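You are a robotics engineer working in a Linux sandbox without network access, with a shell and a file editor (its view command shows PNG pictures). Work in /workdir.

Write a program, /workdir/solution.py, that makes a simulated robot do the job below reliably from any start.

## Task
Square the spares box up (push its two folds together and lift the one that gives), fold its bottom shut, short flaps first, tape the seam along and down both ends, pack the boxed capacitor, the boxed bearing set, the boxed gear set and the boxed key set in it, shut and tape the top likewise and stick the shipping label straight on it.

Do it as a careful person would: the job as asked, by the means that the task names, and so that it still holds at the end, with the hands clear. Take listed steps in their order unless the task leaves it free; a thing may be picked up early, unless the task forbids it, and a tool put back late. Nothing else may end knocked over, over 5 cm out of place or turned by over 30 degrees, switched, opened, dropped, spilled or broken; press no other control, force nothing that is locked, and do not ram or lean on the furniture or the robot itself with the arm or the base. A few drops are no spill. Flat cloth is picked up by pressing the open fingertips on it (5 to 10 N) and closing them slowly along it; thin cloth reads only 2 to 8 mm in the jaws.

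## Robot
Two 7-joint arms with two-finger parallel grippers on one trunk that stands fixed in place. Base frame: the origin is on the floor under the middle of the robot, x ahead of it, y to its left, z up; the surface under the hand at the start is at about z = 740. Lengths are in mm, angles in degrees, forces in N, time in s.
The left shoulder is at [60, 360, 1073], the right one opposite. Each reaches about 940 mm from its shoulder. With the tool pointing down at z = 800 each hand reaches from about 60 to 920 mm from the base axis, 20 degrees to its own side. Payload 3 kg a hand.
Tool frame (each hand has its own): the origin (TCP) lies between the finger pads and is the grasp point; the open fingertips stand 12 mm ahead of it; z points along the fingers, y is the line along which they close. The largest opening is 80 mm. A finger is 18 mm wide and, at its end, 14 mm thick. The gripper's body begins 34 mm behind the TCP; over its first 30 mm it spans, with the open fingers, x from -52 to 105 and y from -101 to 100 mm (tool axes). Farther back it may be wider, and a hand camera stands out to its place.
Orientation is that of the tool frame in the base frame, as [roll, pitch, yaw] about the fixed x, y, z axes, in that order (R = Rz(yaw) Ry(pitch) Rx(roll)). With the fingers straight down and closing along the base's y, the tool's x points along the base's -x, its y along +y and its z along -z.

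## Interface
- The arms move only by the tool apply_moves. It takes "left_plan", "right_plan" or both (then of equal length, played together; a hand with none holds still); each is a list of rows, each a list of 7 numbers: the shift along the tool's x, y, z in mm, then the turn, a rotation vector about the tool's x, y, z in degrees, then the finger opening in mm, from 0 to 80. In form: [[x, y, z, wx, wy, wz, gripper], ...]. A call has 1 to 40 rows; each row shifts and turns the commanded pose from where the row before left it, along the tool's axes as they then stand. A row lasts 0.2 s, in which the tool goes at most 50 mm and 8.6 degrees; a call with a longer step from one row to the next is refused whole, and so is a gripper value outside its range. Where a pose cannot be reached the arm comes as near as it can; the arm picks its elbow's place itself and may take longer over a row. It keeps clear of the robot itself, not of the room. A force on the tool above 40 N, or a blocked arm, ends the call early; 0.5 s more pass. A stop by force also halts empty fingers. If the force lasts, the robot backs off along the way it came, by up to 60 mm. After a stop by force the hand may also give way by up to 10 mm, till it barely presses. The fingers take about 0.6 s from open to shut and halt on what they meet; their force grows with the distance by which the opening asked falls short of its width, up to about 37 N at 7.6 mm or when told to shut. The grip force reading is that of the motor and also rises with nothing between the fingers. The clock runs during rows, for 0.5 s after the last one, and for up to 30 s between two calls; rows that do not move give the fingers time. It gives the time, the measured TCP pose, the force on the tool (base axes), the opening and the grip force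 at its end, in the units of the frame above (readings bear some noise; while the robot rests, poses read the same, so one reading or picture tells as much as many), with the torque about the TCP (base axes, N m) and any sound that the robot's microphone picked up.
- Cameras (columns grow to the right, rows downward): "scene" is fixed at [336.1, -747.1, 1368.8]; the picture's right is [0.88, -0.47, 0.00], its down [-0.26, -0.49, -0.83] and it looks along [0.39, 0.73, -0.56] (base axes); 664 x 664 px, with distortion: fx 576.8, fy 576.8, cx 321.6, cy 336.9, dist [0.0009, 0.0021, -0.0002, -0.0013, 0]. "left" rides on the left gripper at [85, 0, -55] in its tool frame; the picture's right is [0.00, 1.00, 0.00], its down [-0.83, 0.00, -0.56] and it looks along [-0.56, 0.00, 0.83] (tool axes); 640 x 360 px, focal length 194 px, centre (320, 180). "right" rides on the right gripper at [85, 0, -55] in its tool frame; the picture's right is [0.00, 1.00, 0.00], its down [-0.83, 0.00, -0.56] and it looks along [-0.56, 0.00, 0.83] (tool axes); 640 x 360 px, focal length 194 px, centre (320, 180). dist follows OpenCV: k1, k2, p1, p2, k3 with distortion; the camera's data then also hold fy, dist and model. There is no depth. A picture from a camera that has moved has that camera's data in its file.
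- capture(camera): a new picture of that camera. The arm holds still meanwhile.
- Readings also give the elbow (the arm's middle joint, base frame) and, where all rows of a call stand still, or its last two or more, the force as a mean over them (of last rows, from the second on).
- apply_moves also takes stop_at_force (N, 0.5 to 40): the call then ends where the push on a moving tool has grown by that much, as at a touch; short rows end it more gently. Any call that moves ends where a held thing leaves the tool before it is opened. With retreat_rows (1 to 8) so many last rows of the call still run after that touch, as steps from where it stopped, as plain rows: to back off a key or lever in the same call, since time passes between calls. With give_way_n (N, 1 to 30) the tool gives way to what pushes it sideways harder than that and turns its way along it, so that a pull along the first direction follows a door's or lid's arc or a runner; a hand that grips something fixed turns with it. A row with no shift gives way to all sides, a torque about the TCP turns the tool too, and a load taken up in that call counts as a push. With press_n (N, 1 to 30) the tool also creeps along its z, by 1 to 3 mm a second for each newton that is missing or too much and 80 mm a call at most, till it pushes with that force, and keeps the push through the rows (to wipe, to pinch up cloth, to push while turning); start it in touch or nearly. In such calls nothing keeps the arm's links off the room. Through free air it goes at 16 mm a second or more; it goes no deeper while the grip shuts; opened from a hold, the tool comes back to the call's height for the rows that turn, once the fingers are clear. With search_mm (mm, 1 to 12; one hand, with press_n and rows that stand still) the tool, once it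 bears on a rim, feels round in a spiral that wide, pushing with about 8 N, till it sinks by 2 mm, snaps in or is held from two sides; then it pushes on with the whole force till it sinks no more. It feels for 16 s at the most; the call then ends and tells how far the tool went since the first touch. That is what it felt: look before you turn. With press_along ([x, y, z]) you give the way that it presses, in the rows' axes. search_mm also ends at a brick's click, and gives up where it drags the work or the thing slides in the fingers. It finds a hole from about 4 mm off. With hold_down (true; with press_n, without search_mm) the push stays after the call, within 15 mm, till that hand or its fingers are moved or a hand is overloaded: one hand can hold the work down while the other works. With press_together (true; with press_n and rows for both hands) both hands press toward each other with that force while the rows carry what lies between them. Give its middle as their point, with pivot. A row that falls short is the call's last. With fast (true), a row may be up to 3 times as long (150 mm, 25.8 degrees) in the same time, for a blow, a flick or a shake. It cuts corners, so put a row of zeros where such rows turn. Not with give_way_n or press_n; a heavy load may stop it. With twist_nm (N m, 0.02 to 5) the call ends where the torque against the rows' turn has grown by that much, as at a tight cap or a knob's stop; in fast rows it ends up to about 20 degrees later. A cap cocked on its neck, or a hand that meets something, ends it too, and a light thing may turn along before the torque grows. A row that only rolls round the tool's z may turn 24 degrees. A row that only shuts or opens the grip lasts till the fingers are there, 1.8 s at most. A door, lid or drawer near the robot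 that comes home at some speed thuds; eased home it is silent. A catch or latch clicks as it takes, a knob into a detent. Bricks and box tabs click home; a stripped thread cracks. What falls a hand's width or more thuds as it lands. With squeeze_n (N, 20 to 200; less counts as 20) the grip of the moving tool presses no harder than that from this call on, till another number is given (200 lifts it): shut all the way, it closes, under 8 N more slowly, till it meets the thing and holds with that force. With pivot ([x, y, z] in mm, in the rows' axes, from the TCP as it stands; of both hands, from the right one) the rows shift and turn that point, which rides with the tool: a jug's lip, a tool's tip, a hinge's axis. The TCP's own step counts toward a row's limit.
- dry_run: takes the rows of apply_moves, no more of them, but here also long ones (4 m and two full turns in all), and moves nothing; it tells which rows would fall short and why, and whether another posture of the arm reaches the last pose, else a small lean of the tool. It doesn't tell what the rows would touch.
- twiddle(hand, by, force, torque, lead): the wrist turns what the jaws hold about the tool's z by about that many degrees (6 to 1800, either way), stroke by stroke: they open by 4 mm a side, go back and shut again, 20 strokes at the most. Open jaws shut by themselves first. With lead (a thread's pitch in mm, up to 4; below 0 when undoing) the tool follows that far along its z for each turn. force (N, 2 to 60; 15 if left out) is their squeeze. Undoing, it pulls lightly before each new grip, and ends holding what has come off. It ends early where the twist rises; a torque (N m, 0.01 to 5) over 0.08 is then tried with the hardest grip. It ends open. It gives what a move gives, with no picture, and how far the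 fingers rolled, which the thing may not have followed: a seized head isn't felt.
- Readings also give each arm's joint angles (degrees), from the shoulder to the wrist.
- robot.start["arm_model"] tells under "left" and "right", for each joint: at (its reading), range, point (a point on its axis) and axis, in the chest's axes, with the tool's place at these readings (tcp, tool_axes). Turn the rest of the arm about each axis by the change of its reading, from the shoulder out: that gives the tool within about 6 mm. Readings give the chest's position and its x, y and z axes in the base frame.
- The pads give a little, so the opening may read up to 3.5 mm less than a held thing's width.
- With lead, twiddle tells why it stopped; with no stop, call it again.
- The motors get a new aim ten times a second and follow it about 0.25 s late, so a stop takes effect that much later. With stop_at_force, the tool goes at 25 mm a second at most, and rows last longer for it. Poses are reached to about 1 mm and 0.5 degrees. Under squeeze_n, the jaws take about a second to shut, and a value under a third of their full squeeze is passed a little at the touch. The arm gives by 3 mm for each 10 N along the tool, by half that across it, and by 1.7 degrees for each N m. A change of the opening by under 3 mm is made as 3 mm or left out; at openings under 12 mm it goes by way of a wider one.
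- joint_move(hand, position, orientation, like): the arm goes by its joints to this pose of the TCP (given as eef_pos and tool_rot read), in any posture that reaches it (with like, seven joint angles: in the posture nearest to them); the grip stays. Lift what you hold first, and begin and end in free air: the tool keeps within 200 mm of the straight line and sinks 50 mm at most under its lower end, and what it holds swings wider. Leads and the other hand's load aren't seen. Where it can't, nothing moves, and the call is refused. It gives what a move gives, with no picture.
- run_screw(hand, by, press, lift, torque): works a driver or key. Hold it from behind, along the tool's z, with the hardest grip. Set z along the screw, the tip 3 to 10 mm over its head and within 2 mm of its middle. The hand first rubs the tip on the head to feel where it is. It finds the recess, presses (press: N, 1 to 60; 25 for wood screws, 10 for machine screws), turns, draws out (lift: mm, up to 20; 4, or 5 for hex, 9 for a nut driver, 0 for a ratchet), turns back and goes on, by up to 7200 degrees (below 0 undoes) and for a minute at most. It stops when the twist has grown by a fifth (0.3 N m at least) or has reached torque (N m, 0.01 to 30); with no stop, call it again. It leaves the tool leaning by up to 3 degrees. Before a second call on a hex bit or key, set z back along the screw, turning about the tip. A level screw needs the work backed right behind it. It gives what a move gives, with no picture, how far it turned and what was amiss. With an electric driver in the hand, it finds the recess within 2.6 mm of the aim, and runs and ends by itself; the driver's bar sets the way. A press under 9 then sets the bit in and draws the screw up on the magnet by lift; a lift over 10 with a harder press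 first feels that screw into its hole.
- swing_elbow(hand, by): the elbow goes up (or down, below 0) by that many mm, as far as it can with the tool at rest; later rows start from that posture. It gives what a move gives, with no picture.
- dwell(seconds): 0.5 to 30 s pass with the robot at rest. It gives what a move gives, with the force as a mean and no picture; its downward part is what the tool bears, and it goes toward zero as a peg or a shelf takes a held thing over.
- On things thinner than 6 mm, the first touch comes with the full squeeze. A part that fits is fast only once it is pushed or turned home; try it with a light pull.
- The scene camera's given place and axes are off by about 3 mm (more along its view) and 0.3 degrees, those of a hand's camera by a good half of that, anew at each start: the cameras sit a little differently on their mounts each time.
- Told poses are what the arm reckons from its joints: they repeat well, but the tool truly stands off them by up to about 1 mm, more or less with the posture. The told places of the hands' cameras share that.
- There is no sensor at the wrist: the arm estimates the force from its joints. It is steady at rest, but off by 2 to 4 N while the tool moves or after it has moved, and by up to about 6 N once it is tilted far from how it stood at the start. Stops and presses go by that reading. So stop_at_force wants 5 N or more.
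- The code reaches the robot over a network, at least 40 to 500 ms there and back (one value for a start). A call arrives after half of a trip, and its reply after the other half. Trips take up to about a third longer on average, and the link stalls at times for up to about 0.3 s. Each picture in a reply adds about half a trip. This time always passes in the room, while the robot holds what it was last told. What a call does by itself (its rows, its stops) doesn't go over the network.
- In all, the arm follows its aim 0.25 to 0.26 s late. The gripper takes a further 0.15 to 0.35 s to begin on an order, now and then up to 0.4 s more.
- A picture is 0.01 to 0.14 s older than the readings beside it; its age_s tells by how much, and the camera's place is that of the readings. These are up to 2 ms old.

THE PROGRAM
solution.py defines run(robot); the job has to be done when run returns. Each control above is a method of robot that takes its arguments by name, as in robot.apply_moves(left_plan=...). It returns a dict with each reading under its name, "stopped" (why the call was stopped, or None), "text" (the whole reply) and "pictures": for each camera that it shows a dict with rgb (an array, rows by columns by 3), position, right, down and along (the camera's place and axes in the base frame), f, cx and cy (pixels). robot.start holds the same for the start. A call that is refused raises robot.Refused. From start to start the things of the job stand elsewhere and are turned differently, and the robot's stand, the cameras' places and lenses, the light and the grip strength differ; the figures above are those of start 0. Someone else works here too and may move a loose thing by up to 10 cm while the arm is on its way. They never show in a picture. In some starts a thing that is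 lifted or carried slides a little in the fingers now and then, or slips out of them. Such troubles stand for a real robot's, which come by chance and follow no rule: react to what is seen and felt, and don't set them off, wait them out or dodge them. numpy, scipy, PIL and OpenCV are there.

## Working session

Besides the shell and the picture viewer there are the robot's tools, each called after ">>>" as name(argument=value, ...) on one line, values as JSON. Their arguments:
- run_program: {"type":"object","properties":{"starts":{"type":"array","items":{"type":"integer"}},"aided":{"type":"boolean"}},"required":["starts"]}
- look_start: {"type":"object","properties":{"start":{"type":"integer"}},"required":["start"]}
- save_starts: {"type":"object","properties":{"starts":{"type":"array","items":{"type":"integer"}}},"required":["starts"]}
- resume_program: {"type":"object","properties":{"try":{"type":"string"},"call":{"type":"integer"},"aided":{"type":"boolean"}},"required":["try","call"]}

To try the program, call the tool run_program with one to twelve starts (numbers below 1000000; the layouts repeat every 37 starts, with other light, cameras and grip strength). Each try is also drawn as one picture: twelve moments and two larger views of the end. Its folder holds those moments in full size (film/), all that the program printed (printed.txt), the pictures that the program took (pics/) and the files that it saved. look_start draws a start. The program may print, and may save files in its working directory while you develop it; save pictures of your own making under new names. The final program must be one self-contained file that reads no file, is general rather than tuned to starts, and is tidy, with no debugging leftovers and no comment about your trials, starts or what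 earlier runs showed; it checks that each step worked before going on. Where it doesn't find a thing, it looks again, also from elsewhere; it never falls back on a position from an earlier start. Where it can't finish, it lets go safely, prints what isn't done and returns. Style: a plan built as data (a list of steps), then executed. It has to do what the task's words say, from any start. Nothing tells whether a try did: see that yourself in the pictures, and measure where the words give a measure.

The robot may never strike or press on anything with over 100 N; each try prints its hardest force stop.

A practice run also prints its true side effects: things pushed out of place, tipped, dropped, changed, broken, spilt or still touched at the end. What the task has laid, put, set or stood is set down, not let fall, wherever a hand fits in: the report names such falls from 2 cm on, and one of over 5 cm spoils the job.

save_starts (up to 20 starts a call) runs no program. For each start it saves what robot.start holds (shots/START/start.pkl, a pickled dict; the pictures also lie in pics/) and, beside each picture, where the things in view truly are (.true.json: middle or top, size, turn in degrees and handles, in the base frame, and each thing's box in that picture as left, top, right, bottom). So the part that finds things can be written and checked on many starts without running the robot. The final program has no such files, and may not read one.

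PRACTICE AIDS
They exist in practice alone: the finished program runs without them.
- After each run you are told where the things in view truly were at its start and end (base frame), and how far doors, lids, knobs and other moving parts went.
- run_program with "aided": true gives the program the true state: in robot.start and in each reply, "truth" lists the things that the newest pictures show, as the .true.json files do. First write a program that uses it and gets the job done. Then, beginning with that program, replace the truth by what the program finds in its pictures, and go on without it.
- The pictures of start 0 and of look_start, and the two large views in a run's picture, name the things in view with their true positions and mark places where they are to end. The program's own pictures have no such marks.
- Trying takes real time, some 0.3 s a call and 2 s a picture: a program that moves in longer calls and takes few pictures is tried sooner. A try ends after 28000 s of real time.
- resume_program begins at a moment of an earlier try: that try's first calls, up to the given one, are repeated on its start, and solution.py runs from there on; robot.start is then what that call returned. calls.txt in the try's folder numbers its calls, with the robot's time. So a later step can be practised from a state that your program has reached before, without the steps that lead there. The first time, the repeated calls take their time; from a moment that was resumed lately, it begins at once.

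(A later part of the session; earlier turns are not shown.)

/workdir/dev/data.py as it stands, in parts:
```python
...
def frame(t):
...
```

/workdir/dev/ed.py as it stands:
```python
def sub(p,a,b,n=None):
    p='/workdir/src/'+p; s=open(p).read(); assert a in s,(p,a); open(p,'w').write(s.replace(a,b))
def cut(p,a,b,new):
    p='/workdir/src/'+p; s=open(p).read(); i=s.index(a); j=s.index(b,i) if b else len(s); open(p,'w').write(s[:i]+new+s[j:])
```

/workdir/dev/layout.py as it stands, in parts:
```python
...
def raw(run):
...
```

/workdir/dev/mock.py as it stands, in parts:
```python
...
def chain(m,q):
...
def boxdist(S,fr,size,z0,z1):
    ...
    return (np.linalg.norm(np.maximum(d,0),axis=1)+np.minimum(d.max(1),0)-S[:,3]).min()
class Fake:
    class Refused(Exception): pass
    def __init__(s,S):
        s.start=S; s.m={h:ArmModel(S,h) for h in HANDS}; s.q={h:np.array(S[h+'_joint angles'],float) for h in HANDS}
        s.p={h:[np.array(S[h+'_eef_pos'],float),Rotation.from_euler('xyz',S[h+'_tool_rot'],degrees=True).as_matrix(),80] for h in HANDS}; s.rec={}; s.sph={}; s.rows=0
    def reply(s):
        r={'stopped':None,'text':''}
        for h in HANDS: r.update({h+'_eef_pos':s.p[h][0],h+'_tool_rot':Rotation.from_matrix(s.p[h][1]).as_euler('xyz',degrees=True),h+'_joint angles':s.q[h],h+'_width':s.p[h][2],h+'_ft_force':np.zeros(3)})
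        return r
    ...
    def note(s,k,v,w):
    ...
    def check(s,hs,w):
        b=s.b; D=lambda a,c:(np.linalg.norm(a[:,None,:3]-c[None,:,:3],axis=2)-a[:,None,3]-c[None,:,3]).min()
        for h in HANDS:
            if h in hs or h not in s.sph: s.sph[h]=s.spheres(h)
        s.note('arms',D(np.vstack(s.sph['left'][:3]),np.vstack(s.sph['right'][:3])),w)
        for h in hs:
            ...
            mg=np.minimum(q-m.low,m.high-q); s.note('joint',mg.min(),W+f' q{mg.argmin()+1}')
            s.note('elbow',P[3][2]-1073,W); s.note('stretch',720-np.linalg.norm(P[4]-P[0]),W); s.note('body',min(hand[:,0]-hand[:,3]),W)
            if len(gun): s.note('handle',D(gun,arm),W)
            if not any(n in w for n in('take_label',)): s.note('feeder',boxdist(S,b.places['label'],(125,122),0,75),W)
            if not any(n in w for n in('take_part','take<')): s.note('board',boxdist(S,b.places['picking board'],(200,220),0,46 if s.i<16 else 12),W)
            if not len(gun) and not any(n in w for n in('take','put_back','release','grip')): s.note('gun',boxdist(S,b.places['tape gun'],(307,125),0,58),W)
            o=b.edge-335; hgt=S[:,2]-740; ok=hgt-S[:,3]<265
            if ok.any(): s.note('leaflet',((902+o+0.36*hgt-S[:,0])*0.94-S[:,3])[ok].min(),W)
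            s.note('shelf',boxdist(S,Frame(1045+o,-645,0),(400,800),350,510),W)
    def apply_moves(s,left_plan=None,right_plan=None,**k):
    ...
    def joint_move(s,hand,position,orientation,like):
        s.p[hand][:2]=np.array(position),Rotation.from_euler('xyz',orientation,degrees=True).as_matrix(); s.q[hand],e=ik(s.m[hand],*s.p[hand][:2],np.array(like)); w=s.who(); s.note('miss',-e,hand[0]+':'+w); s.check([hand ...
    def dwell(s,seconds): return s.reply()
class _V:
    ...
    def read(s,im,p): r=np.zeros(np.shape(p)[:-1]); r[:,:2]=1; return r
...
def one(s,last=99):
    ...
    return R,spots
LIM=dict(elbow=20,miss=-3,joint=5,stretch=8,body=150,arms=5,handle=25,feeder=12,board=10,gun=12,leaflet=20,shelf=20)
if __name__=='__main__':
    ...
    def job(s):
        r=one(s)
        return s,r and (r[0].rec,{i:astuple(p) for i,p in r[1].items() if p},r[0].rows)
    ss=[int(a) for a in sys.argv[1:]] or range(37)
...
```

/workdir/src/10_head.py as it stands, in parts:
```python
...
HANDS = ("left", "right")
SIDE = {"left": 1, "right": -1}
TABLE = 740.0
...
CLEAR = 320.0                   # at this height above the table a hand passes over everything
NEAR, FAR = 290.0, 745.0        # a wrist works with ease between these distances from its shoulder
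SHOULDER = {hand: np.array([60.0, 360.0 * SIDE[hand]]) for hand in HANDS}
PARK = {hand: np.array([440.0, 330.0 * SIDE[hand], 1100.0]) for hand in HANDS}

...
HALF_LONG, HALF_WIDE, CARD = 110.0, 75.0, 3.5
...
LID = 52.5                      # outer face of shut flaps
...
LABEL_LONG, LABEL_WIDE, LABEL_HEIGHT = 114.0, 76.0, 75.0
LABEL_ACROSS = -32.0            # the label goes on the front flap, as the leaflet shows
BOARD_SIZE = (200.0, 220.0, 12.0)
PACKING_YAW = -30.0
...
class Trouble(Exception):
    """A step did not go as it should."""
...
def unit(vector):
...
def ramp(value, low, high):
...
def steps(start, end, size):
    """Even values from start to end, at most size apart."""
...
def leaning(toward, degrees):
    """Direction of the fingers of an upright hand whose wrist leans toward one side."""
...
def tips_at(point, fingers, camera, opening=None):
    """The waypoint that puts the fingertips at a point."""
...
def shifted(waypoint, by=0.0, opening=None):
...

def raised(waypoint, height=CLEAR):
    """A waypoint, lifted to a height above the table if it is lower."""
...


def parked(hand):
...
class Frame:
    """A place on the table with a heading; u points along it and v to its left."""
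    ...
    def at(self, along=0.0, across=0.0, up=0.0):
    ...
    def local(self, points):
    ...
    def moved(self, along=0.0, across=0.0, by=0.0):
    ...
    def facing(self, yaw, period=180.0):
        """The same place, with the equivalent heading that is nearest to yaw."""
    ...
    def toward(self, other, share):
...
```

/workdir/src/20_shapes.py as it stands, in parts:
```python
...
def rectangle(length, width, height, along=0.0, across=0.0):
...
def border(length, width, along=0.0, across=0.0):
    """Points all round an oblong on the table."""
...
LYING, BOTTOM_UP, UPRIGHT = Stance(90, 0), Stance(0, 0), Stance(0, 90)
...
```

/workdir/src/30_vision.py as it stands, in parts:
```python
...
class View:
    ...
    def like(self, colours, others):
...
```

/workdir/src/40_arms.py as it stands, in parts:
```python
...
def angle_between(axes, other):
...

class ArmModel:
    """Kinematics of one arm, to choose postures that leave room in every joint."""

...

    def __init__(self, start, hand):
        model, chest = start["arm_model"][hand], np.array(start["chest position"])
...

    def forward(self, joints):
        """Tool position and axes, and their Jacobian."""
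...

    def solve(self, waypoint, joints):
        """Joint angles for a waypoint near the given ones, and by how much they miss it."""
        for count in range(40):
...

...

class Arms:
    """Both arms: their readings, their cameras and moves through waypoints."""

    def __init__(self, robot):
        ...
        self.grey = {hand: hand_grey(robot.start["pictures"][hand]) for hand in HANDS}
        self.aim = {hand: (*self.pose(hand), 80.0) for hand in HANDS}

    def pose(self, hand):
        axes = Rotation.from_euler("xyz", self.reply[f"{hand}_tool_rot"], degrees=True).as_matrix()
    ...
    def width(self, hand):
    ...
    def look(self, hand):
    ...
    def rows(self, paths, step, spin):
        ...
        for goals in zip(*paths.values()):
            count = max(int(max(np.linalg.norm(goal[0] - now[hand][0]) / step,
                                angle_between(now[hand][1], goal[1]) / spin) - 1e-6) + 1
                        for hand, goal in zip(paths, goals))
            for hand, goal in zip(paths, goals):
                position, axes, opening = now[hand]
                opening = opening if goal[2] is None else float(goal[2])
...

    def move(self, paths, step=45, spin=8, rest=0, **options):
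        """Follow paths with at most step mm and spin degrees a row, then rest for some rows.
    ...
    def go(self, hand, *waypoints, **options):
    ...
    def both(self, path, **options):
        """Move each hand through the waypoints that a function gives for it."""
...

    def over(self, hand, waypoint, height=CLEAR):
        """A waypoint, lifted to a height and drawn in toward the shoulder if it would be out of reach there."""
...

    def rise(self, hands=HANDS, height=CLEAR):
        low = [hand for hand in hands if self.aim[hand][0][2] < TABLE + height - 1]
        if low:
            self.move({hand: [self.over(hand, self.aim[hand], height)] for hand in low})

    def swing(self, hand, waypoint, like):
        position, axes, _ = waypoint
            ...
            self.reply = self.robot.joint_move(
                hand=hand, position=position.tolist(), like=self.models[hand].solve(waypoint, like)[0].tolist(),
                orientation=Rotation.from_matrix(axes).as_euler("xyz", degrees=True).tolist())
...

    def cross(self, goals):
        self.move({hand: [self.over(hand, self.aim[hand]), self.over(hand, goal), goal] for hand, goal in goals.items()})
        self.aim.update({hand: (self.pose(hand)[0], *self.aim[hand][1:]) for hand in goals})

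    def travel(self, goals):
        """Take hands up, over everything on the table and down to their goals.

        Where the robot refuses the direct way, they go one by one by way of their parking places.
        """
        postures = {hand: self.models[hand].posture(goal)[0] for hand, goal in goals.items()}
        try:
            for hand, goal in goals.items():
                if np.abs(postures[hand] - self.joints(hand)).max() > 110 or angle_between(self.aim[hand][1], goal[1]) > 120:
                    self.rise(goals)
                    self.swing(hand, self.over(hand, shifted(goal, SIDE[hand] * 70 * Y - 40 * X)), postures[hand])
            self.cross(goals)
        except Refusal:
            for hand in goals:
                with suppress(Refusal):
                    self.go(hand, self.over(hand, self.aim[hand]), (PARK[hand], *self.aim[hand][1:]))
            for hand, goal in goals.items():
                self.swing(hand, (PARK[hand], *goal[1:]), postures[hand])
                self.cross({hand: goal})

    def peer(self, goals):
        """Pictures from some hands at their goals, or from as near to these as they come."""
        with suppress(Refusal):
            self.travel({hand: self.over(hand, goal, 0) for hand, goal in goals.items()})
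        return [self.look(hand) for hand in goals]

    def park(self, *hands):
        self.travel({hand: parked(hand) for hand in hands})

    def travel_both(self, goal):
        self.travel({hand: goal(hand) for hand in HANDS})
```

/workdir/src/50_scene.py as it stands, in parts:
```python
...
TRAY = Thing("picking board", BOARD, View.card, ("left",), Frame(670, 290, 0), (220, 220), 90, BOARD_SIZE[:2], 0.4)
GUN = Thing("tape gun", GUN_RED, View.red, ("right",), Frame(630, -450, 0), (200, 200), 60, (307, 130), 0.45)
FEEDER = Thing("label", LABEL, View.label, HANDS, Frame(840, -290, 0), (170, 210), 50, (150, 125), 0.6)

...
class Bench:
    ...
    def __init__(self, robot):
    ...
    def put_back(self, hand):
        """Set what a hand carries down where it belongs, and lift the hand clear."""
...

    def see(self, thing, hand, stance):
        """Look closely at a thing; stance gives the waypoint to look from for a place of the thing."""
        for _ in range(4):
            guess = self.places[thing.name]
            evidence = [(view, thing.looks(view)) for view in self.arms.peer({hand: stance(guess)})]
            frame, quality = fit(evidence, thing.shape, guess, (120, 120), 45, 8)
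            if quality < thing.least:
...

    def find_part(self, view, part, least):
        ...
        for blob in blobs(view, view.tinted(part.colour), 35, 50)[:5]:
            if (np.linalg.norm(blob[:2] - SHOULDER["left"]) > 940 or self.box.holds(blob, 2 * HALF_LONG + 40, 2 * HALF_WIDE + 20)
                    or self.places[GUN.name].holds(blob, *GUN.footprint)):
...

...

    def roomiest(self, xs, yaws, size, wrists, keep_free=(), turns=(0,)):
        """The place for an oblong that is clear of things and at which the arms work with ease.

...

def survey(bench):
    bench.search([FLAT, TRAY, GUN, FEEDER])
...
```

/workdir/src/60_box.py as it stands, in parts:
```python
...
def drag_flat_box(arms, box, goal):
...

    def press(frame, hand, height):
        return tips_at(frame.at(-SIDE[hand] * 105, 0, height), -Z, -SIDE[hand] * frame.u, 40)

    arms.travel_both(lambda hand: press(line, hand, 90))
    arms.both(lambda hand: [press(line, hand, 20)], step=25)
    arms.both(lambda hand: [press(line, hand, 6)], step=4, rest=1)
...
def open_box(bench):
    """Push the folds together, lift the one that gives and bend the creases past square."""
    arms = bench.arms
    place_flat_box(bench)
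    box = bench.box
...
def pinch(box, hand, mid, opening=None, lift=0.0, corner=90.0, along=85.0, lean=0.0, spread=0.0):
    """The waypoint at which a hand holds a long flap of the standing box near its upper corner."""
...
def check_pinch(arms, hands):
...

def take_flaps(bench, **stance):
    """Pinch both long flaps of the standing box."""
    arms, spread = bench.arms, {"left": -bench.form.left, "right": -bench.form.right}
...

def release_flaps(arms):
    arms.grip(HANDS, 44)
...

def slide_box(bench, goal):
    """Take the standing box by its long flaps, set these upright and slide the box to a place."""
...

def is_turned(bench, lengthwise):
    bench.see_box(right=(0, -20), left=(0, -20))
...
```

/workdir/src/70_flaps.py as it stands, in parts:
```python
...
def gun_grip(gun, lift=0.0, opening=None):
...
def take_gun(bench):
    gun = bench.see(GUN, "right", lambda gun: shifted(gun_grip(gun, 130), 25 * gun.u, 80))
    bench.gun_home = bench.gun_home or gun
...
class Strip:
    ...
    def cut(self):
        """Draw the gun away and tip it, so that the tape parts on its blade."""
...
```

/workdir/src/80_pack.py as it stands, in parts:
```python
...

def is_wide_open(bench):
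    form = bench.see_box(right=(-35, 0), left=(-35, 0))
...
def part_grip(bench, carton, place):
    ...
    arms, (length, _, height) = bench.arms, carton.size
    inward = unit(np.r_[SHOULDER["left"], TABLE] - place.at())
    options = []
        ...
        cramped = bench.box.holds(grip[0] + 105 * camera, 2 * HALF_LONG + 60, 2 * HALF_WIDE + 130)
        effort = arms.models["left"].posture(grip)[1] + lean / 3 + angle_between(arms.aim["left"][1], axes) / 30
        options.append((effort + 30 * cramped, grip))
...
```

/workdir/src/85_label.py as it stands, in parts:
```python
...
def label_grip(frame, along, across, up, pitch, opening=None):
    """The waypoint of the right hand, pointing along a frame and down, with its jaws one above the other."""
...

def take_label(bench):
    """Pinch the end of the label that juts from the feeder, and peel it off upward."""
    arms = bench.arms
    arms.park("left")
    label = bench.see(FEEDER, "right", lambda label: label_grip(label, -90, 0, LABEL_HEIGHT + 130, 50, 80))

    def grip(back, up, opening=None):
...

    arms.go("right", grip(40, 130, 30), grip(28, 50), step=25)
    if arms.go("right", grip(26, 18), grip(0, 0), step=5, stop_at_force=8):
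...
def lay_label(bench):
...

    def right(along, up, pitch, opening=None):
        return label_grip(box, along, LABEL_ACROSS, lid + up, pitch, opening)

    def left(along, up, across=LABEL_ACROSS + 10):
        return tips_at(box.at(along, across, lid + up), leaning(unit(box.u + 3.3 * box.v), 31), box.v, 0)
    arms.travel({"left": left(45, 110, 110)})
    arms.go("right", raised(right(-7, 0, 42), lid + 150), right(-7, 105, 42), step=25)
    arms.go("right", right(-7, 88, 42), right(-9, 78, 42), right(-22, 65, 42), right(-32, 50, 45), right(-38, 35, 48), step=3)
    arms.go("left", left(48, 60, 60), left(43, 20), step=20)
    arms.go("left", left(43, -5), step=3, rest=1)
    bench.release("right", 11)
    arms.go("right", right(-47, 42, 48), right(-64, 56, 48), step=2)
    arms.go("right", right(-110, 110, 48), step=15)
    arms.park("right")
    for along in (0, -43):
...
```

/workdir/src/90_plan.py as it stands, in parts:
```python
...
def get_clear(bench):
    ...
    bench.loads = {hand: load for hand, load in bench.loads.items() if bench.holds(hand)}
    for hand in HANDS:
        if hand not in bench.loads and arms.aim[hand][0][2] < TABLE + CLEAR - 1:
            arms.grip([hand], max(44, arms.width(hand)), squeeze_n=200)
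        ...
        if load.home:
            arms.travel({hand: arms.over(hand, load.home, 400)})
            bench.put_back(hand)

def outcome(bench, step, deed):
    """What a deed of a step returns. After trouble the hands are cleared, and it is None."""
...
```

```bash
cd /workdir && cp -r src /tmp/src_056b && cat > /tmp/e.py <<'E'
from ed import *
sub('10_head.py','''NEAR, FAR = 290.0, 745.0        # a wrist works with ease between these distances from its shoulder
SHOULDER = {hand: np.array([60.0, 360.0 * SIDE[hand]]) for hand in HANDS}
PARK = {hand: np.array([440.0, 330.0 * SIDE[hand], 1100.0]) for hand in HANDS}''','''NEAR, FAR = 230.0, 690.0        # a wrist works with ease between these distances from its shoulder
SHOULDER = {hand: np.array([60.0, 360.0 * SIDE[hand], 1073.0]) for hand in HANDS}
PARK = {"left": np.array([470.0, 340.0, 1100.0]), "right": np.array([470.0, -440.0, 1100.0])}''')
cut('40_arms.py','class ArmModel','    def __init__(self, start','''def pieces(start, goal, step, spin):
    """Into how many pieces the way between two waypoints falls, at most step mm and spin degrees each."""
    return int(max(np.linalg.norm(goal[0] - start[0]) / step, angle_between(start[1], goal[1]) / spin) - 1e-6) + 1


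def span(hand, position, fingers):
    """How far the wrist is from the shoulder, for a place of the TCP and a direction of the fingers."""
    offset = position - SHOULDER[hand]
    ahead = offset @ fingers
    return np.hypot(np.linalg.norm(offset - ahead * fingers) - 88, ahead - 207)


def over(hand, waypoint, height=CLEAR):
    """A waypoint, lifted to a height and shifted toward the shoulder or from it into easy reach."""
    position, axes, opening = raised(waypoint, height)
    outward = unit((position - 207 * axes[:, 2] - SHOULDER[hand]) * (1, 1, 0))
    for _ in range(3):
        length = span(hand, position, axes[:, 2])
        position = position + outward * (np.clip(length, NEAR, FAR) - length)
    return position, axes, opening


class ArmModel:
    """Kinematics of one arm, to choose postures that leave room in every joint."""

    EASY, LEEWAY = np.array([10, 10, 5, 120, 0, 65, -45]), np.array([80, 60, 60, 80, 120, 100, 200])
    USUAL = [(10, 10, 5, 120, 0, 65, roll) for roll in (20, -70, -160, 100)]
    UNUSUAL = [(10 - out, 30, out, 120, wrist, 30, roll)
               for out, wrist, roll in product((-40, 0, 40), (-120, 0, 120), (-150, -40, 70))]

''')
cut('40_arms.py','    def solve','class Arms','''    def solve(self, waypoint, joints, easing=20):
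        """Joint angles for a waypoint near the given ones, and by how much they miss it.

        For some rounds, the joints also ease away from their ends.
        """
        for count in range(easing + 10):
            tcp, axes, jacobian = self.forward(joints)
            miss = np.r_[(waypoint[0] - tcp) / 300, Rotation.from_matrix(waypoint[1] @ axes.T).as_rotvec()]
            inverse = jacobian.T @ np.linalg.inv(jacobian @ jacobian.T + 1e-4 * np.eye(6))
            relief = -0.1 * ((2 * joints - self.low - self.high) / (self.high - self.low)) ** 7 * (count < easing)
            change = inverse @ miss + relief - inverse @ jacobian @ relief
            size = np.abs(change).max()
            joints = np.clip(joints + np.degrees(change) * min(1, 0.3 / (size + 1e-9)), self.low, self.high)
            if size < 2e-3:
                break
        return joints, 300 * np.linalg.norm(miss)

    def follow(self, joints, path):
        """Go through a path with the least motion of the joints, as the robot does.

        Returns the last joint angles, and how much the arm had to strain and how awkward it was on average.
        """
        places = list(path[:1])
        for start, goal in zip(path, path[1:]):
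            twist = Rotation.from_matrix(start[1].T @ goal[1]).as_rotvec()
            places += [(start[0] + (goal[0] - start[0]) * share, start[1] @ Rotation.from_rotvec(twist * share).as_matrix())
                       for share in np.linspace(0, 1, pieces(start, goal, 45, 8) + 1)[1:]]
        strain, awkwardness = 0.0, 0.0
        for place in places:
            before, (joints, miss) = joints, self.solve(place, joints, 1)
            room = min((joints - self.low).min(), (self.high - joints).min(), joints[3] - 30)
            strain = max(strain, 10 * max(0, miss - 1) + max(0, 12 - room) / 2 + max(0, np.abs(joints - before).max() - 20) / 4)
            awkwardness += np.sum(((joints - self.EASY) / self.LEEWAY) ** 2) / len(places)
            if strain > 500:
                break
        return joints, strain, awkwardness

    def effort(self, joints, way, work):
        """How hard it is to go along a way from some joint angles, and then through the waypoints of the work."""
        joints, strain, _ = self.follow(joints, way)
        return strain if strain > 500 else strain + sum(self.follow(joints, work)[1:])

    def posture(self, way, work, enough=3.0):
        """The joint angles with which to begin a way, so that it and the work take least effort; and that effort."""
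        found = []
        for seeds in (self.USUAL, self.UNUSUAL):
            for seed in seeds:
                joints, miss = self.solve(way[0], np.array(seed, float))
                if all(np.abs(joints - other).max() > 15 for other, _ in found):
                    found.append((joints, self.effort(joints, way, work) if miss < 2 else 1000 + miss))
            best = min(found, key=lambda option: option[1])
            if best[1] < enough:
                break
        return best


''')
cut('40_arms.py','''            count = max(int(max(np.linalg''','''            for hand, goal in zip(paths, goals):
                position''','''            count = max(pieces(now[hand], goal, step, spin) for hand, goal in zip(paths, goals))
''')
cut('40_arms.py','    def over(self','    def rise','')
sub('40_arms.py','self.over(','over('); sub('90_plan.py','arms.over(','over(')
sub('40_arms.py','like=self.models[hand].solve(waypoint, like)[0].tolist()','like=like.tolist()')
cut('40_arms.py','    def cross(self',None,'''    def cross(self, goals):
        self.move({hand: [over(hand, self.aim[hand]), over(hand, goal), goal] for hand, goal in goals.items()})
        self.aim.update({hand: (self.pose(hand)[0], *self.aim[hand][1:]) for hand in goals})

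    def travel(self, goals, ahead=lambda hand: []):
        """Take hands up, over everything on the table and down to their goals.

        An arm swings into another posture on the way if that suits the goal and the waypoints ahead of it better.
        Where the robot refuses the way, the hands go one by one by way of their parking places.
        """
        def plan(hand, via):
            return via, *self.models[hand].posture([via, over(hand, goals[hand]), goals[hand]], [goals[hand], *ahead(hand)])

        try:
            for hand, goal in goals.items():
                aim, about = self.aim[hand], angle_between(self.aim[hand][1], goal[1]) > 120
                direct = np.inf if about else self.models[hand].effort(
                    self.joints(hand), [aim, over(hand, aim), over(hand, goal), goal], [goal, *ahead(hand)])
                if direct > 2:
                    via, joints, effort = plan(hand, over(hand, shifted(goal, SIDE[hand] * 70 * Y - 30 * X)))
                    if effort + 1 < direct:
                        self.rise(goals)
                        self.swing(hand, via, joints)
            self.cross(goals)
        except Refusal:
            for hand in goals:
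                with suppress(Refusal):
                    self.go(hand, over(hand, self.aim[hand]), over(hand, (PARK[hand], *self.aim[hand][1:])))
            for hand, goal in goals.items():
                self.swing(hand, *plan(hand, over(hand, (PARK[hand], *goal[1:])))[:2])
                self.cross({hand: goal})

    def travel_both(self, goal, **ahead):
        self.travel({hand: goal(hand) for hand in HANDS}, **ahead)

    def park(self, *hands):
        self.travel({hand: parked(hand) for hand in hands})

    def peer(self, goals, **ahead):
        """Pictures from some hands at their goals, or from as near to these as they come."""
        with suppress(Refusal):
            self.travel({hand: over(hand, goal, 0) for hand, goal in goals.items()}, **ahead)
        return [self.look(hand) for hand in goals]


''')
cut('50_scene.py','    def roomiest','def survey','''    def roomiest(self, x, yaws, oblongs, work, keep_free=(), turns=(0,)):
        """A place for the box, if possible at x and the first of some yaws, with room and within easy reach.

        oblongs (length, width) about the box have to be free, also while it passes through some turns.
        work lists (hand, place of the TCP, direction of the fingers) about it.
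        """
        obstacles = np.vstack([self.places[thing.name].place(border(*thing.footprint))
                               for thing in (TRAY, GUN, FEEDER)] + list(keep_free))
        halves = np.array(oblongs)[:, None] / 2

        def merit(frame):
            room = min((np.abs(frame.moved(by=angle).local(obstacles)[:, :2]) - halves).max(axis=2).min() for angle in turns)
            overhang = self.edge - frame.place(rectangle(2 * HALF_LONG, 2 * HALF_WIDE, 0))[:, 0].min()
            spans = np.array([span(hand, frame.place(place), unit(frame.place(fingers) - frame.at()))
                              for hand, place, fingers in work])
            strain = np.abs(spans - np.clip(spans, NEAR, FAR)).sum() + 0.03 * spans.max()
            return (0.4 * min(room, 45) + 3 * min(room - 8, 0) - strain - 0.5 * max(overhang + 12, 0)
                    - 0.1 * abs(frame.x - x) - 0.3 * abs(frame.yaw - yaws[0]))

        xs = max(self.edge + 65, 500) + np.arange(0, 170, 15)
        return max((Frame(*values) for values in product(xs, range(-270, 170, 15), yaws)), key=merit)

    def flat_spot(self, box):
        """Where the flat box can be pushed open and stood up, turned toward that as far as it can be at one go."""
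        yaw = box.yaw + np.clip(-90 - box.yaw, -80, 80)
        work = [("left", (-47, -170, 150), (0, 4, -1)), ("left", (-92, 77, 250), -Z)] if yaw == -90 else [("left", Z, -Z)]
        return self.roomiest(590, [yaw], [(380, 255), (440, 100)], work, turns=steps(box.yaw - yaw, 0, 15))

    def spot(self, lengthwise):
        """Where the standing box has room for the work on it, lengthwise or crosswise to the robot."""
        if not lengthwise:
            return self.roomiest(560, [-90], [(300, 200), (420, 60)], [("left", (-92, 77, 250), -Z), ("right", (92, -77, 250), -Z)])
        mid, yaws = self.mid, [0, -5, -10, -15]
        work = [("right", (207, 0, mid + 195), Y), ("right", (-262, 0, mid + 190), Y),
                ("left", (20, 57, mid + 60), (0, -2, -3)), ("left", (-60, 0, mid + 160), -Z)]
        if self.stance == BOTTOM_UP:
            return self.roomiest(600, yaws, [(290, 170), (150, 400)], work)
        peeling = self.places[FEEDER.name].place(border(180, 145, -140, 42))
        return self.roomiest(600, yaws, [(250, 190), (420, 60)], work + [("left", (48, -22, 120), (0, -2, -3))], [peeling])

    def packing_spot(self):
        gripping = self.places[TRAY.name].place(border(BOARD_SIZE[0] + 100, BOARD_SIZE[1] + 100))
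        return self.roomiest(560, [PACKING_YAW], [(227, 170)], [("left", (17, -16, 55), (-1, 0, -4))], [gripping])


''')
sub('50_scene.py','''np.linalg.norm(blob[:2] - SHOULDER["left"]) > 940''','''span("left", blob, -Z) > 860''')
sub('50_scene.py','(150, 125), 0.6)','(150, 125, 15), 0.6)')
sub('80_pack.py','''unit(np.r_[SHOULDER["left"], TABLE] - place.at())''','''unit((SHOULDER["left"] - place.at()) * (1, 1, 0))''')
sub('80_pack.py','''arms.models["left"].posture(grip)[1]''','''arms.models["left"].posture([grip], [grip], np.inf)[1]''')
sub('60_box.py','''        return tips_at(frame.at(-SIDE[hand] * 105, 0, height), -Z, -SIDE[hand] * frame.u, 40)
''','''        outward = -SIDE[hand] * frame.u
        return tips_at(frame.at(0, -45, height) + 100 * outward, leaning(outward, 10), outward, 40)
''')
cut('60_box.py','def take_flaps','def release_flaps','''def take_flaps(bench, ahead, **stance):
    """Pinch both long flaps of the standing box; ahead gives for each hand where it will take its flap."""
    arms, spread = bench.arms, {"left": -bench.form.left, "right": -bench.form.right}

    def hold(hand, opening=None, lift=0.0):
        return pinch(bench.box, hand, bench.mid, opening, lift, bench.form.corner, spread=max(0, spread[hand]), **stance)

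    arms.travel_both(lambda hand: hold(hand, 50, 45), ahead=lambda hand: [hold(hand), *ahead(hand)])
    if arms.both(lambda hand: [hold(hand)], step=5, stop_at_force=10):
        raise Trouble("a hand met a flap instead of taking it")
    arms.grip(HANDS, 0)
    check_pinch(arms, HANDS)


''')
sub('60_box.py','take_flaps(bench, **stance)\n    arms.both','take_flaps(bench, lambda hand: [hold(goal, farthest, hand)], **stance)\n    arms.both')
cut('60_box.py','def slide_box','def is_turned','''def slide_box(bench, goal, spreads=()):
    """Take the standing box by its long flaps, set these upright, slide the box to a place and spread them there."""
    arms = bench.arms
    bench.box = start = bench.box.facing(-45)
    take_flaps(bench, lambda hand: [pinch(start, hand, bench.mid)] + [pinch(goal, hand, bench.mid, spread=angle)
                                                                      for angle in (0, *spreads)])
    arms.both(lambda hand: [pinch(start, hand, bench.mid, corner=bench.form.corner)], step=7, spin=5)
    arms.both(lambda hand: [pinch(start.toward(goal, share), hand, bench.mid) for share in steps(0, 1, 0.06)],
              step=15, rest=1)
    bench.box = goal
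    for first, last in zip((0, *spreads), spreads):
        arms.both(lambda hand: [pinch(goal, hand, bench.mid, spread=angle) for angle in steps(first, last, 5)],
                  step=7, rest=12 if last > first else 1)
    release_flaps(arms)


def turn_box(bench, lengthwise):
    slide_box(bench, bench.spot(lengthwise))


''')
cut('80_pack.py','''    arms = bench.arms
    goal = slide_box''','def is_wide_open','''    slide_box(bench, bench.packing_spot(), spreads=(62, 38))


''')
sub('50_scene.py','''    def see(self, thing, hand, stance):
        """Look closely at a thing; stance gives the waypoint to look from for a place of the thing."""''','''    def see(self, thing, hand, path):
        """Look closely at a thing. For a place of it, path gives the waypoint to look from and those that follow."""''')
sub('50_scene.py','''            evidence = [(view, thing.looks(view)) for view in self.arms.peer({hand: stance(guess)})]
''','''            first, *rest = path(guess)
            evidence = [(view, thing.looks(view)) for view in self.arms.peer({hand: first}, ahead=lambda _: rest)]
''')
sub('70_flaps.py','lambda gun: shifted(gun_grip(gun, 130), 25 * gun.u, 80))','lambda gun: [shifted(gun_grip(gun, 130), 25 * gun.u, 80), gun_grip(gun)])')
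cut('85_label.py','    label = bench.see(FEEDER','    arms.go("right", grip(40','''
    def pinch_at(label, back, up, opening=None):
        return label_grip(label, 9 - LABEL_LONG / 2 - back, 0, LABEL_HEIGHT + up, 34, opening)

    label = bench.see(FEEDER, "right", lambda label: [label_grip(label, -90, 0, LABEL_HEIGHT + 130, 50, 80),
                                                      *[pinch_at(label, 30, up) for up in (130, 0, 150)], *laying(bench)])
    grip = partial(pinch_at, label)
''')
sub('85_label.py','def take_label(bench):','''def laying(bench):
    """The waypoints of the right hand that let the label down on the lid from its free end on."""
    return [label_grip(bench.box.facing(0), along, LABEL_ACROSS, bench.mid + LID + 2 + up, pitch) for along, up, pitch in (
        (-7, 150, 42), (-7, 105, 42), (-7, 88, 42), (-9, 78, 42), (-22, 65, 42), (-32, 50, 45), (-38, 35, 48))]


def take_label(bench):''')
sub('85_label.py','''    arms.go("right", raised(right(-7, 0, 42), lid + 150), right(-7, 105, 42), step=25)
    arms.go("right", right(-7, 88, 42), right(-9, 78, 42), right(-22, 65, 42), right(-32, 50, 45), right(-38, 35, 48), step=3)
''','''    arms.go("right", *laying(bench)[:2], step=25)
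    arms.go("right", *laying(bench)[2:], step=3)
''')
sub('85_label.py','''    arms.go("right", right(-110, 110, 48), step=15)
''','''    arms.go("right", right(-100, 100, 52), shifted(right(-100, 215, 85), -130 * box.v), step=20)
''')
E
PYTHONPATH=dev python3 /tmp/e.py; python3 - <<'E'
p='/workdir/dev/mock.py'; s=open(p).read()
s=s.replace("('take','put_back','release','grip')","('take_gun','put_gun_back','put_back')")
s=s.replace("Frame(1045+o,-645,0)","Frame(1045+o,-795+30+(b.places['label'].y+345+b.places['tape gun'].y+488)/2,0)")
s=s.replace("b.places['label'],(125,122)","b.places['label'].moved(15),(145,120)")
s=s.replace("s.note('elbow',","s.note('table',(np.vstack([hand[:-4],arm])@(0,0,1,-1)).min()-740,W); s.note('elbow',").replace("LIM=dict(","LIM=dict(table=5,").replace("elbow=20","elbow=-40").replace("body=150","body=80").replace("gun=12","gun=-1").replace("board=10","board=1")
s=s.replace("s.p[hand][:2]=np.array(position)","s.swings.append(s.step); s.p[hand][:2]=np.array(position)").replace("s.rows=0","s.rows=0; s.swings=[]")
s=s.replace("        r=one(s)\n","        import time; t=time.time(); r=one(s)\n        if len(sys.argv)>1: print(s,r[0].swings,r[0].rows,round(time.time()-t))\n")
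open(p,'w').write(s)
E
export OMP_NUM_THREADS=1; time python3 dev/mock.py 18 31 5 14
```

```text
18 [4, 4, 10, 10, 10, 11, 11, 12, 12, 13, 14, 15, 16, 17, 17, 18, 23, 24] 2792 11
5 [2, 4, 10, 10, 10, 10, 11, 11, 12, 13, 14, 17, 23, 24] 2890 10
31 [1, 4, 4, 6, 10, 10, 11, 11, 12, 12, 14, 14, 16, 17, 17, 23, 24] 2849 11
14 [4, 4, 10, 10, 11, 11, 12, 14, 17, 23, 24] 2876 11
body 2 l:swing<travel n1 26@5
elbow 6 l:rise<travel n1 -121@31
gun 1 r:drag_flat_box<place_flat_box n2 -12@5 -10@14
gun 1 r:open_box n1 -1@18
joint 6 l:fold_right_flap q4 n1 0@31
joint 8 r:cut<tape_seam q5 n1 1@5
joint 8 r:near_end<tape_seam q4 n1 3@18
joint 23 r:travel<peer q6 n1 2@18
joint 24 r:lay_label<stick_label q5 n1 0@14
joint 24 r:lay_label<stick_label q7 n2 0@5 0@18
miss 6 l:rise<travel n1 -645@31
miss 24 r:lay_label<stick_label n3 -301@14 -57@18 -42@5
stretch 6 l:travel<fold_right_flap n1 1@31
stretch 12 l:take<take_part n2 5@14 7@14
stretch 24 l:lay_label<stick_label n1 5@31
real	0m22.323s
user	0m42.881s
sys	0m0.120s
```

```bash
cd /workdir && cat > /tmp/e.py <<'E'
from ed import *
cut('60_box.py','    def press(frame','    arms.travel_both(lambda hand: press','''    def press(frame, hand, height):
        outward, lean = -SIDE[hand] * frame.u, 12 * ramp(span(hand, line.at(up=50), -Z), 690, 740)
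        return tips_at(frame.at(0, -45, height) + 100 * outward, leaning(outward, lean), outward, 40)

''')
sub('50_scene.py','("left", (-60, 0, mid + 160), -Z)','("left", (0, 48, mid + 150), -Z)')
E
PYTHONPATH=dev python3 /tmp/e.py; cat > dev/trace.py <<'E'
import sys; sys.path.insert(0,'/workdir/dev'); import mock; from mock import *
s,h,steps_=int(sys.argv[1]),{'l':'left','r':'right'}[sys.argv[2]],[int(a) for a in sys.argv[3:]]
def wrapm(name):
    f=getattr(Fake,name)
    def apply_moves(self,*a,**k):
        q=self.q[h].copy(); r=f(self,*a,**k)
        if self.step in steps_ and np.abs(q-self.q[h]).max()>.1: print(self.step,name[0],self.who()[:30],np.round(self.p[h][0]).astype(int),np.round(self.q[h]).astype(int),round(np.linalg.norm(self.m[h].forward(self.q[h])[0]-self.p[h][0])))
        return r
    setattr(Fake,name,apply_moves)
wrapm('apply_moves'); wrapm('joint_move'); one(s,max(steps_)+1)
E
export OMP_NUM_THREADS=1; for s in 14 18 5; do python3 dev/trace.py $s r 23 24; echo; done
```

```text
23 j swing<travel [ 769 -460 1060] [ 36  25 -46 109  58  21  40] 0
23 a travel<peer [ 799 -390  945] [ 30  38 -31 102  73  12  33] 0
23 a take_label [ 813 -390  865] [ 27  50 -31  90 146  15 -34] 0
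23 a take_label [ 841 -390  815] [ 25  61 -31  80 147  14 -31] 0
23 a take_label [ 841 -390  832] [ 25  58 -30  81 145  14 -30] 0
23 a take_label [ 841 -390  885] [ 24  52 -28  83 137  11 -26] 0
23 a take_label [ 811 -390  965] [ 25  38 -27  93 128   7 -23] 0
24 a lay_label<stick_label [ 618 -152  952] [ 82  34 -55 116 152  -5 -21] 0
24 a lay_label<stick_label [ 587 -152  882] [ 80  38 -49 119 148  -2 -12] 0
24 a lay_label<stick_label [ 561 -152  903] [ 88  34 -55 124 147  -3 -11] 0
24 a lay_label<stick_label [ 525 -282 1062] [-25  16  43  97 164 -33 -70] 132
24 j swing<travel [ 440 -510 1100] [   1  -28  -21  140  -10   66 -103] 0
24 a travel<park [ 470 -440 1100] [  6 -25 -15 139  -7  65 -95] 0
24 a travel<peer [ 600 -245 1110] [ 15  -1  -3 114   0  67 -78] 0

23 j swing<travel [ 677 -412 1060] [  22   19  -36   99 -151  -28 -115] 0
23 a travel<peer [ 707 -342  945] [  22   30  -29  100 -142  -16 -116] 0
23 a take_label [ 721 -343  865] [  -8   31    9  111 -160   19 -110] 0
23 a take_label [ 749 -346  815] [ -10   41   11  103 -161   21 -111] 0
23 a take_label [ 749 -346  832] [ -10   39   11  104 -160   20 -113] 0
23 a take_label [ 749 -346  885] [ -10   33   11  105 -156   15 -116] 0
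23 a take_label [ 719 -343  965] [ -10   21   10  112 -150   10 -121] 0
24 a lay_label<stick_label [ 613 -137  952] [  10   12   10  128 -111   17 -146] 0
24 a lay_label<stick_label [ 582 -137  882] [  10   18   10  129 -115   17 -141] 0
24 a lay_label<stick_label [ 556 -137  903] [  11   12   11  135 -112   17 -142] 0
24 a lay_label<stick_label [ 520 -267 1062] [ 101  -71  -68  132  -65   90 -209] 0
24 j swing<travel [ 440 -510 1100] [   1  -28  -21  140  -10   66 -103] 0
24 a travel<park [ 470 -440 1100] [  6 -25 -15 139  -7  65 -95] 0
24 a travel<peer [ 595 -230 1110] [ 16  -1  -2 114   0  67 -76] 0

23 j swing<travel [ 618 -231 1060] [  11   -5    1  136  -55   19 -197] 0
23 a travel<peer [ 648 -161  945] [  16   15    2  124  -78   20 -168] 0
23 a take_label [ 662 -164  865] [  22   27   -1  120 -120   32 -124] 0
23 a take_label [ 689 -170  815] [  21   36   -1  112 -124   32 -121] 0
23 a take_label [ 689 -170  832] [  21   34   -2  113 -123   31 -122] 0
23 a take_label [ 689 -170  885] [  21   27   -2  116 -118   29 -129] 0
23 a take_label [ 660 -163  965] [  23   15   -3  124 -108   28 -140] 0
24 a lay_label<stick_label [578  90 952] [  37   26   10  109  -76   44 -156] 0
24 a lay_label<stick_label [547  95 882] [  38   31   11  110  -76   41 -153] 0
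24 a lay_label<stick_label [521 100 903] [  38   27   13  113  -74   43 -153] 0
24 a lay_label<stick_label [ 463  -22 1062] [  27   -5   14  126   -3   55 -209] 0
24 j swing<travel [ 440 -510 1100] [   1  -28  -21  140  -10   66 -103] 0
24 a travel<park [ 470 -440 1100] [  6 -25 -15 139  -7  65 -95] 0
24 a travel<peer [ 565   -5 1110] [ 25  11  11  99  -2  70 -53] 0
```

```bash
cd /workdir && cat > /tmp/e.py <<'E'
from ed import *
import re
p='/workdir/src/40_arms.py'; s=open(p).read()
s=s.replace('def over(hand, waypoint, height=CLEAR):\n    """A waypoint, lifted to a height and shifted toward the shoulder or from it into easy reach."""\n    position, axes, opening = raised(waypoint, height)','def reachable(hand, waypoint):\n    """A waypoint, shifted toward the shoulder or away from it into easy reach."""\n    position, axes, opening = waypoint')
i=s.index('class Arms'); a,b=s[:i],s[i:]
b=b.replace('over(hand, goal, 0)','reachable(hand, goal)'); b=re.sub(r'(?<![\w.])over\(','self.over(',b)
b=b.replace('''        self.aim = {hand: (*self.pose(hand), 80.0) for hand in HANDS}
''','''        self.aim = {hand: (*self.pose(hand), 80.0) for hand in HANDS}
        self.headroom = CLEAR
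''')
j=b.index('    def rise'); k=b.index('    def swing')
b=b[:j]+'''    def over(self, hand, waypoint):
        return reachable(hand, raised(waypoint, self.headroom))

    def is_low(self, hand):
        return self.aim[hand][0][2] < TABLE + self.headroom - 3

    def rise(self, hands):
        paths = {hand: [self.over(hand, self.aim[hand])] for hand in hands if self.is_low(hand)}
        if paths:
            self.move(paths)

'''+b[k:]
open(p,'w').write(a+b)
sub('10_head.py','def raised(waypoint, height=CLEAR)','def raised(waypoint, height)')
cut('90_plan.py','    for hand in HANDS:\n        if hand not in','def outcome','''    empty = [hand for hand in HANDS if hand not in bench.loads and arms.is_low(hand)]
    for hand in empty:
        arms.grip([hand], max(44, arms.width(hand)), squeeze_n=200)
    for hand in HANDS:
        with suppress(Refusal):
            if hand in empty:
                arms.go(hand, shifted(arms.aim[hand], -30 * arms.aim[hand][1][:, 2]), step=15)
            arms.rise([hand])
    for hand, load in list(bench.loads.items()):
        if load.home:
            arms.travel({hand: reachable(hand, raised(load.home, 400))})
            bench.put_back(hand)


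''')
cut('85_label.py','def laying','def take_label','''def laying(bench):
    """Waypoints of the right hand: over the lid, letting the label down from its free end on, off it, and away."""
    return [[label_grip(bench.box.facing(0), along, LABEL_ACROSS, bench.mid + LID + 2 + up, pitch) for along, up, pitch in stage]
            for stage in ([(-7, 150, 42), (-7, 105, 42)],
                          [(-7, 88, 42), (-9, 78, 42), (-22, 65, 42), (-32, 50, 45), (-38, 35, 48)],
                          [(-47, 42, 48), (-64, 56, 48)],
                          [(-110, 110, 48), (-130, 135, 48)])]


''')
sub('85_label.py','*laying(bench)])','*sum(laying(bench), [])])')
sub('85_label.py','''    arms.park("left")
''','''    arms.park("left")
    arms.headroom = 235
''')
cut('85_label.py','    def right(along','    def left(along','')
sub('85_label.py','bench.mid + LID + 2\n\n','bench.mid + LID + 2\n    over, down, off, away = laying(bench)\n\n')
sub('85_label.py','*laying(bench)[:2]','*over'); sub('85_label.py','*laying(bench)[2:]','*down')
sub('85_label.py','right(-47, 42, 48), right(-64, 56, 48)','*off')
sub('85_label.py','right(-100, 100, 52), shifted(right(-100, 215, 85), -130 * box.v)','*away')
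E
PYTHONPATH=dev python3 /tmp/e.py; export OMP_NUM_THREADS=1; time python3 dev/mock.py; cat > dev/spots.py <<'E'
import pickle
R=pickle.load(open('/tmp/mock.pkl','rb'))
for s,r in R.items():
    if r: print(s,*['(%.0f %.0f)'%r[1][i][:2] for i in (1,3,11)],*['(%.0f %.0f %.0f)'%r[1][i] for i in (5,18)],end=' ;  ' if s%2==0 else '\n')
E
python3 dev/spots.py
```

```text
body 2 l:stand_box n2 38@21 53@13
body 2 l:swing<travel n6 23@23 26@5 53@3 59@8 64@15 73@4
feeder 10 r:turn_over n1 3@13
gun 1 r:open_box n1 -1@18
gun 23 r:take_label n4 -20@11 -16@3 -9@10 -9@34
joint 8 r:cut<tape_seam q5 n1 2@5
joint 8 r:near_end<tape_seam q4 n1 3@18
joint 23 r:take_label q5 n1 2@13
joint 24 r:lay_label<stick_label q5 n3 0@3 0@34 1@23
joint 24 r:lay_label<stick_label q6 n2 0@21 1@9
joint 24 r:lay_label<stick_label q7 n1 4@17
shelf 8 r:far_end<tape_seam n4 -4@13 10@9 10@21 16@34
shelf 21 r:far_end<tape_seam n1 -5@13
stretch 12 l:take<take_part n3 5@14 7@14 7@35
stretch 24 l:lay_label<stick_label n1 5@31
0 (560 -95) (560 -90) (560 -30) (620 -90 -15) (605 -45 0) ;  1 (595 10) (580 15) (640 15) (610 -30 0) (610 75 -5)
2 (580 -125) (580 -135) (580 -105) (640 -165 0) (610 -60 0) ;  3 (545 -65) (560 -75) (560 0) (605 -75 -15) (605 -45 0)
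4 (560 -35) (560 -30) (560 30) (605 -45 -10) (605 -45 0) ;  5 (500 25) (530 0) (560 30) (530 15 -15) (590 120 -10)
6 (595 -65) (580 -90) (625 -60) (625 -75 0) (610 -45 0) ;  7 (580 25) (580 75) (640 60) (610 -30 0) (610 135 -15)
8 (545 -35) (560 -60) (560 15) (575 -45 -15) (590 75 -5) ;  9 (545 -110) (560 -90) (560 -45) (635 -135 0) (590 -45 -10)
10 (580 10) (580 0) (640 45) (610 -30 0) (610 -45 0) ;  11 (595 -50) (565 -30) (625 -60) (625 -75 -10) (610 -60 0)
12 (580 70) (580 105) (640 105) (610 -30 0) (610 -60 0) ;  13 (515 -140) (545 -165) (560 -105) (635 -150 -15) (620 -90 0)
14 (580 -140) (580 -105) (625 -60) (610 -30 0) (625 -120 0) ;  15 (530 25) (560 15) (560 60) (560 15 -10) (590 150 -10)
16 (590 -35) (560 -15) (590 15) (605 -30 0) (575 75 0) ;  17 (630 -95) (630 -120) (630 -60) (660 -105 -10) (675 0 -15)
18 (545 -170) (545 -180) (530 -165) (590 -210 0) (620 -105 0) ;  19 (590 -5) (560 15) (590 75) (605 -30 0) (605 0 0)
21 (500 -155) (500 -180) (530 -150) (635 -165 0) (620 -90 0)
22 (590 -140) (560 -150) (575 -120) (650 -135 -5) (605 -45 0) ;  23 (515 -155) (560 -180) (545 -135) (650 -105 -15) (620 -90 0)
24 (575 10) (560 -15) (590 30) (590 0 0) (575 135 -5) ;  25 (590 -80) (560 -90) (590 -30) (620 -90 -15) (605 0 0)
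26 (574 -96) (560 -60) (560 -30) (515 30 -5) (515 30 -5) ;  27 (590 -110) (560 -75) (590 -60) (650 -135 -5) (605 -45 0)
29 (580 -50) (580 -15) (640 -30) (625 -75 0) (610 -45 0)
30 (580 -35) (580 -45) (640 0) (625 -60 0) (610 30 -5) ;  31 (600 -155) (615 -165) (600 -90) (660 -150 -10) (675 -75 -15)
32 (590 -125) (560 -75) (590 -75) (635 -105 -15) (605 15 0) ;  33 (580 -185) (565 -210) (565 -135) (625 -210 0) (625 -150 0)
34 (560 -155) (560 -120) (560 -105) (650 -150 -5) (605 -60 -5) ;  35 (595 -125) (580 -90) (625 -45) (640 -150 0) (610 -60 0)
36 (590 -110) (560 -90) (560 -15) (650 -120 -15) (560 15 -15) ;  
real	3m12.557s
user	6m12.687s
sys	0m0.139s
```

```bash
cd /workdir && python3 - <<'E'
p='/workdir/dev/mock.py'; s=open(p).read()
s=s.replace("s.note('gun',boxdist(S,b.places['tape gun'],(307,125),0,58),W)","s.note('gun',gundist(S,b.places['tape gun']),W+(' hand' if gundist(hand,b.places['tape gun'])<gundist(arm,b.places['tape gun']) else ' arm'))")
s=s.replace("class Fake:","""def gundist(S,g):
    L=g.local(S[:,:3]); d=np.column_stack([np.linalg.norm(L[:,:2]-(36,9),axis=1)-54,L[:,2]-58])
    return min((np.linalg.norm(np.maximum(d,0),axis=1)+np.minimum(d.max(1),0)-S[:,3]).min(),boxdist(S,g.moved(-85,-18),(135,22),0,44),boxdist(S,g.moved(100,-35),(110,60),0,58))
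class Fake:""").replace("gun=-1","gun=15")
open(p,'w').write(s)
E
export OMP_NUM_THREADS=1; python3 dev/mock.py 11 3 10 34 18 7 | grep -v '^[0-9]'; cat > /tmp/a.py <<'E'
import sys; sys.path.insert(0,'/workdir/dev'); from mock import *
R=raw('056_start15'); m=ArmModel(start(15),'left')
for n in (35,36,38,39,46,47):
    r=R[n][1]; q=np.array(r['left_joint angles']); P=chain(m,q); print(n,r['left_eef_pos'],q,np.round(P[3]),np.round(P[4]),round(np.linalg.norm(P[4]-P[0])))
E
python3 /tmp/a.py; for s in 3 21; do python3 dev/trace.py $s r 23 24 | head -12; done
```

```text
body 2 l:swing<travel n1 53@3
gun 1 r:open_box hand n2 3@18 5@34
gun 10 r:turn_over hand n1 8@18
gun 23 r:take_label hand n3 -16@11 -8@3 4@34
joint 8 r:near_end<tape_seam q4 n1 3@18
joint 24 r:lay_label<stick_label q5 n2 0@3 0@34
shelf 8 r:far_end<tape_seam n1 16@34
35 [314.0, 144.6, 1060.5] [ -10.7  -89.3   63.6  163.2 -127.6  -21.2  102.3] [-236.  229. 1114.] [ 134.  126. 1194.] 274
36 [354.1, 74.2, 1039.5] [ -23.2  -87.6   73.1  151.  -118.9  -20.5  103.3] [-198.  164. 1110.] [ 174.   54. 1173.] 342
38 [325.2, 74.4, 1046.6] [ -19.7  -93.6   71.7  151.3 -121.9  -27.1  107.7] [-212.  179. 1079.] [ 145.   48. 1178.] 340
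39 [324.9, 74.6, 1060.0] [ -20.3  -93.1   69.4  150.7 -122.9  -27.8  106.4] [-211.  178. 1085.] [ 145.   50. 1192.] 343
46 [353.5, 118.7, 964.7] [  16.3  -23.3   46.4  169.3 -106.1   50.2   69.6] [ -27.  323. 1386.] [ 172.  150. 1095.] 239
47 [353.1, 120.5, 895.4] [  11.     1.7   51.6  167.  -114.2   72.1   78.4] [ 107.  285. 1388.] [ 173.  139. 1029.] 252
23 j swing<travel [ 710 -454  975] [ 30  25 -46 115  78  46 -14] 0
23 a travel<peer [ 740 -384  945] [ 33  30 -41 111  83  41 -12] 0
23 a take_label [ 751 -376  865] [ 23  39 -32 109 114  49 -39] 0
23 a take_label [ 774 -359  815] [ 21  48 -29 102 119  49 -40] 0
23 a take_label [ 774 -359  832] [ 22  46 -30 103 117  48 -39] 0
23 a take_label [ 774 -359  885] [ 24  39 -32 106 112  47 -35] 0
23 a take_label [ 750 -377  965] [ 26  27 -35 112 103  45 -30] 0
24 a lay_label<stick_label [598 -77 952] [ 86  38 -54 108 163 -12 -26] 0
24 a lay_label<stick_label [567 -77 882] [ 83  41 -46 112 156 -10 -15] 0
24 a lay_label<stick_label [541 -77 903] [ 90  37 -50 116 152 -11 -11] 0
24 a lay_label<stick_label [475 -77 982] [112  24 -65 125 146 -21  -6] 0
24 j swing<travel [ 440 -510 1100] [   1  -28  -21  140  -10   66 -103] 0
23 j swing<travel [ 750 -411  975] [-69  50  66 113 -31  20  57] 0
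23 a travel<peer [ 780 -341  945] [-54  51  58 108 -33  15  63] 0
23 a take_label [ 791 -333  865] [-53  69  55 106 -37  -4  53] 0
23 a take_label [ 813 -316  815] [-47  77  53  97 -37  -5  50] 0
23 a take_label [ 813 -316  832] [-48  75  54  98 -36  -4  51] 0
23 a take_label [ 813 -316  885] [-50  69  56 102 -35  -2  54] 0
23 a take_label [ 790 -334  965] [-59  60  63 110 -33   2  56] 0
24 a lay_label<stick_label [ 613 -122  952] [ 42  23  -2 128  70 -30  52] 0
24 a lay_label<stick_label [ 582 -122  882] [ 42  27  -2 133  62 -29  64] 0
24 a lay_label<stick_label [ 556 -122  903] [ 46  22  -3 137  67 -29  61] 0
24 a lay_label<stick_label [ 490 -122  982] [ 55   7  -5 140  97 -31  35] 0
24 j swing<travel [ 440 -510 1100] [   1  -28  -21  140  -10   66 -103] 0
```

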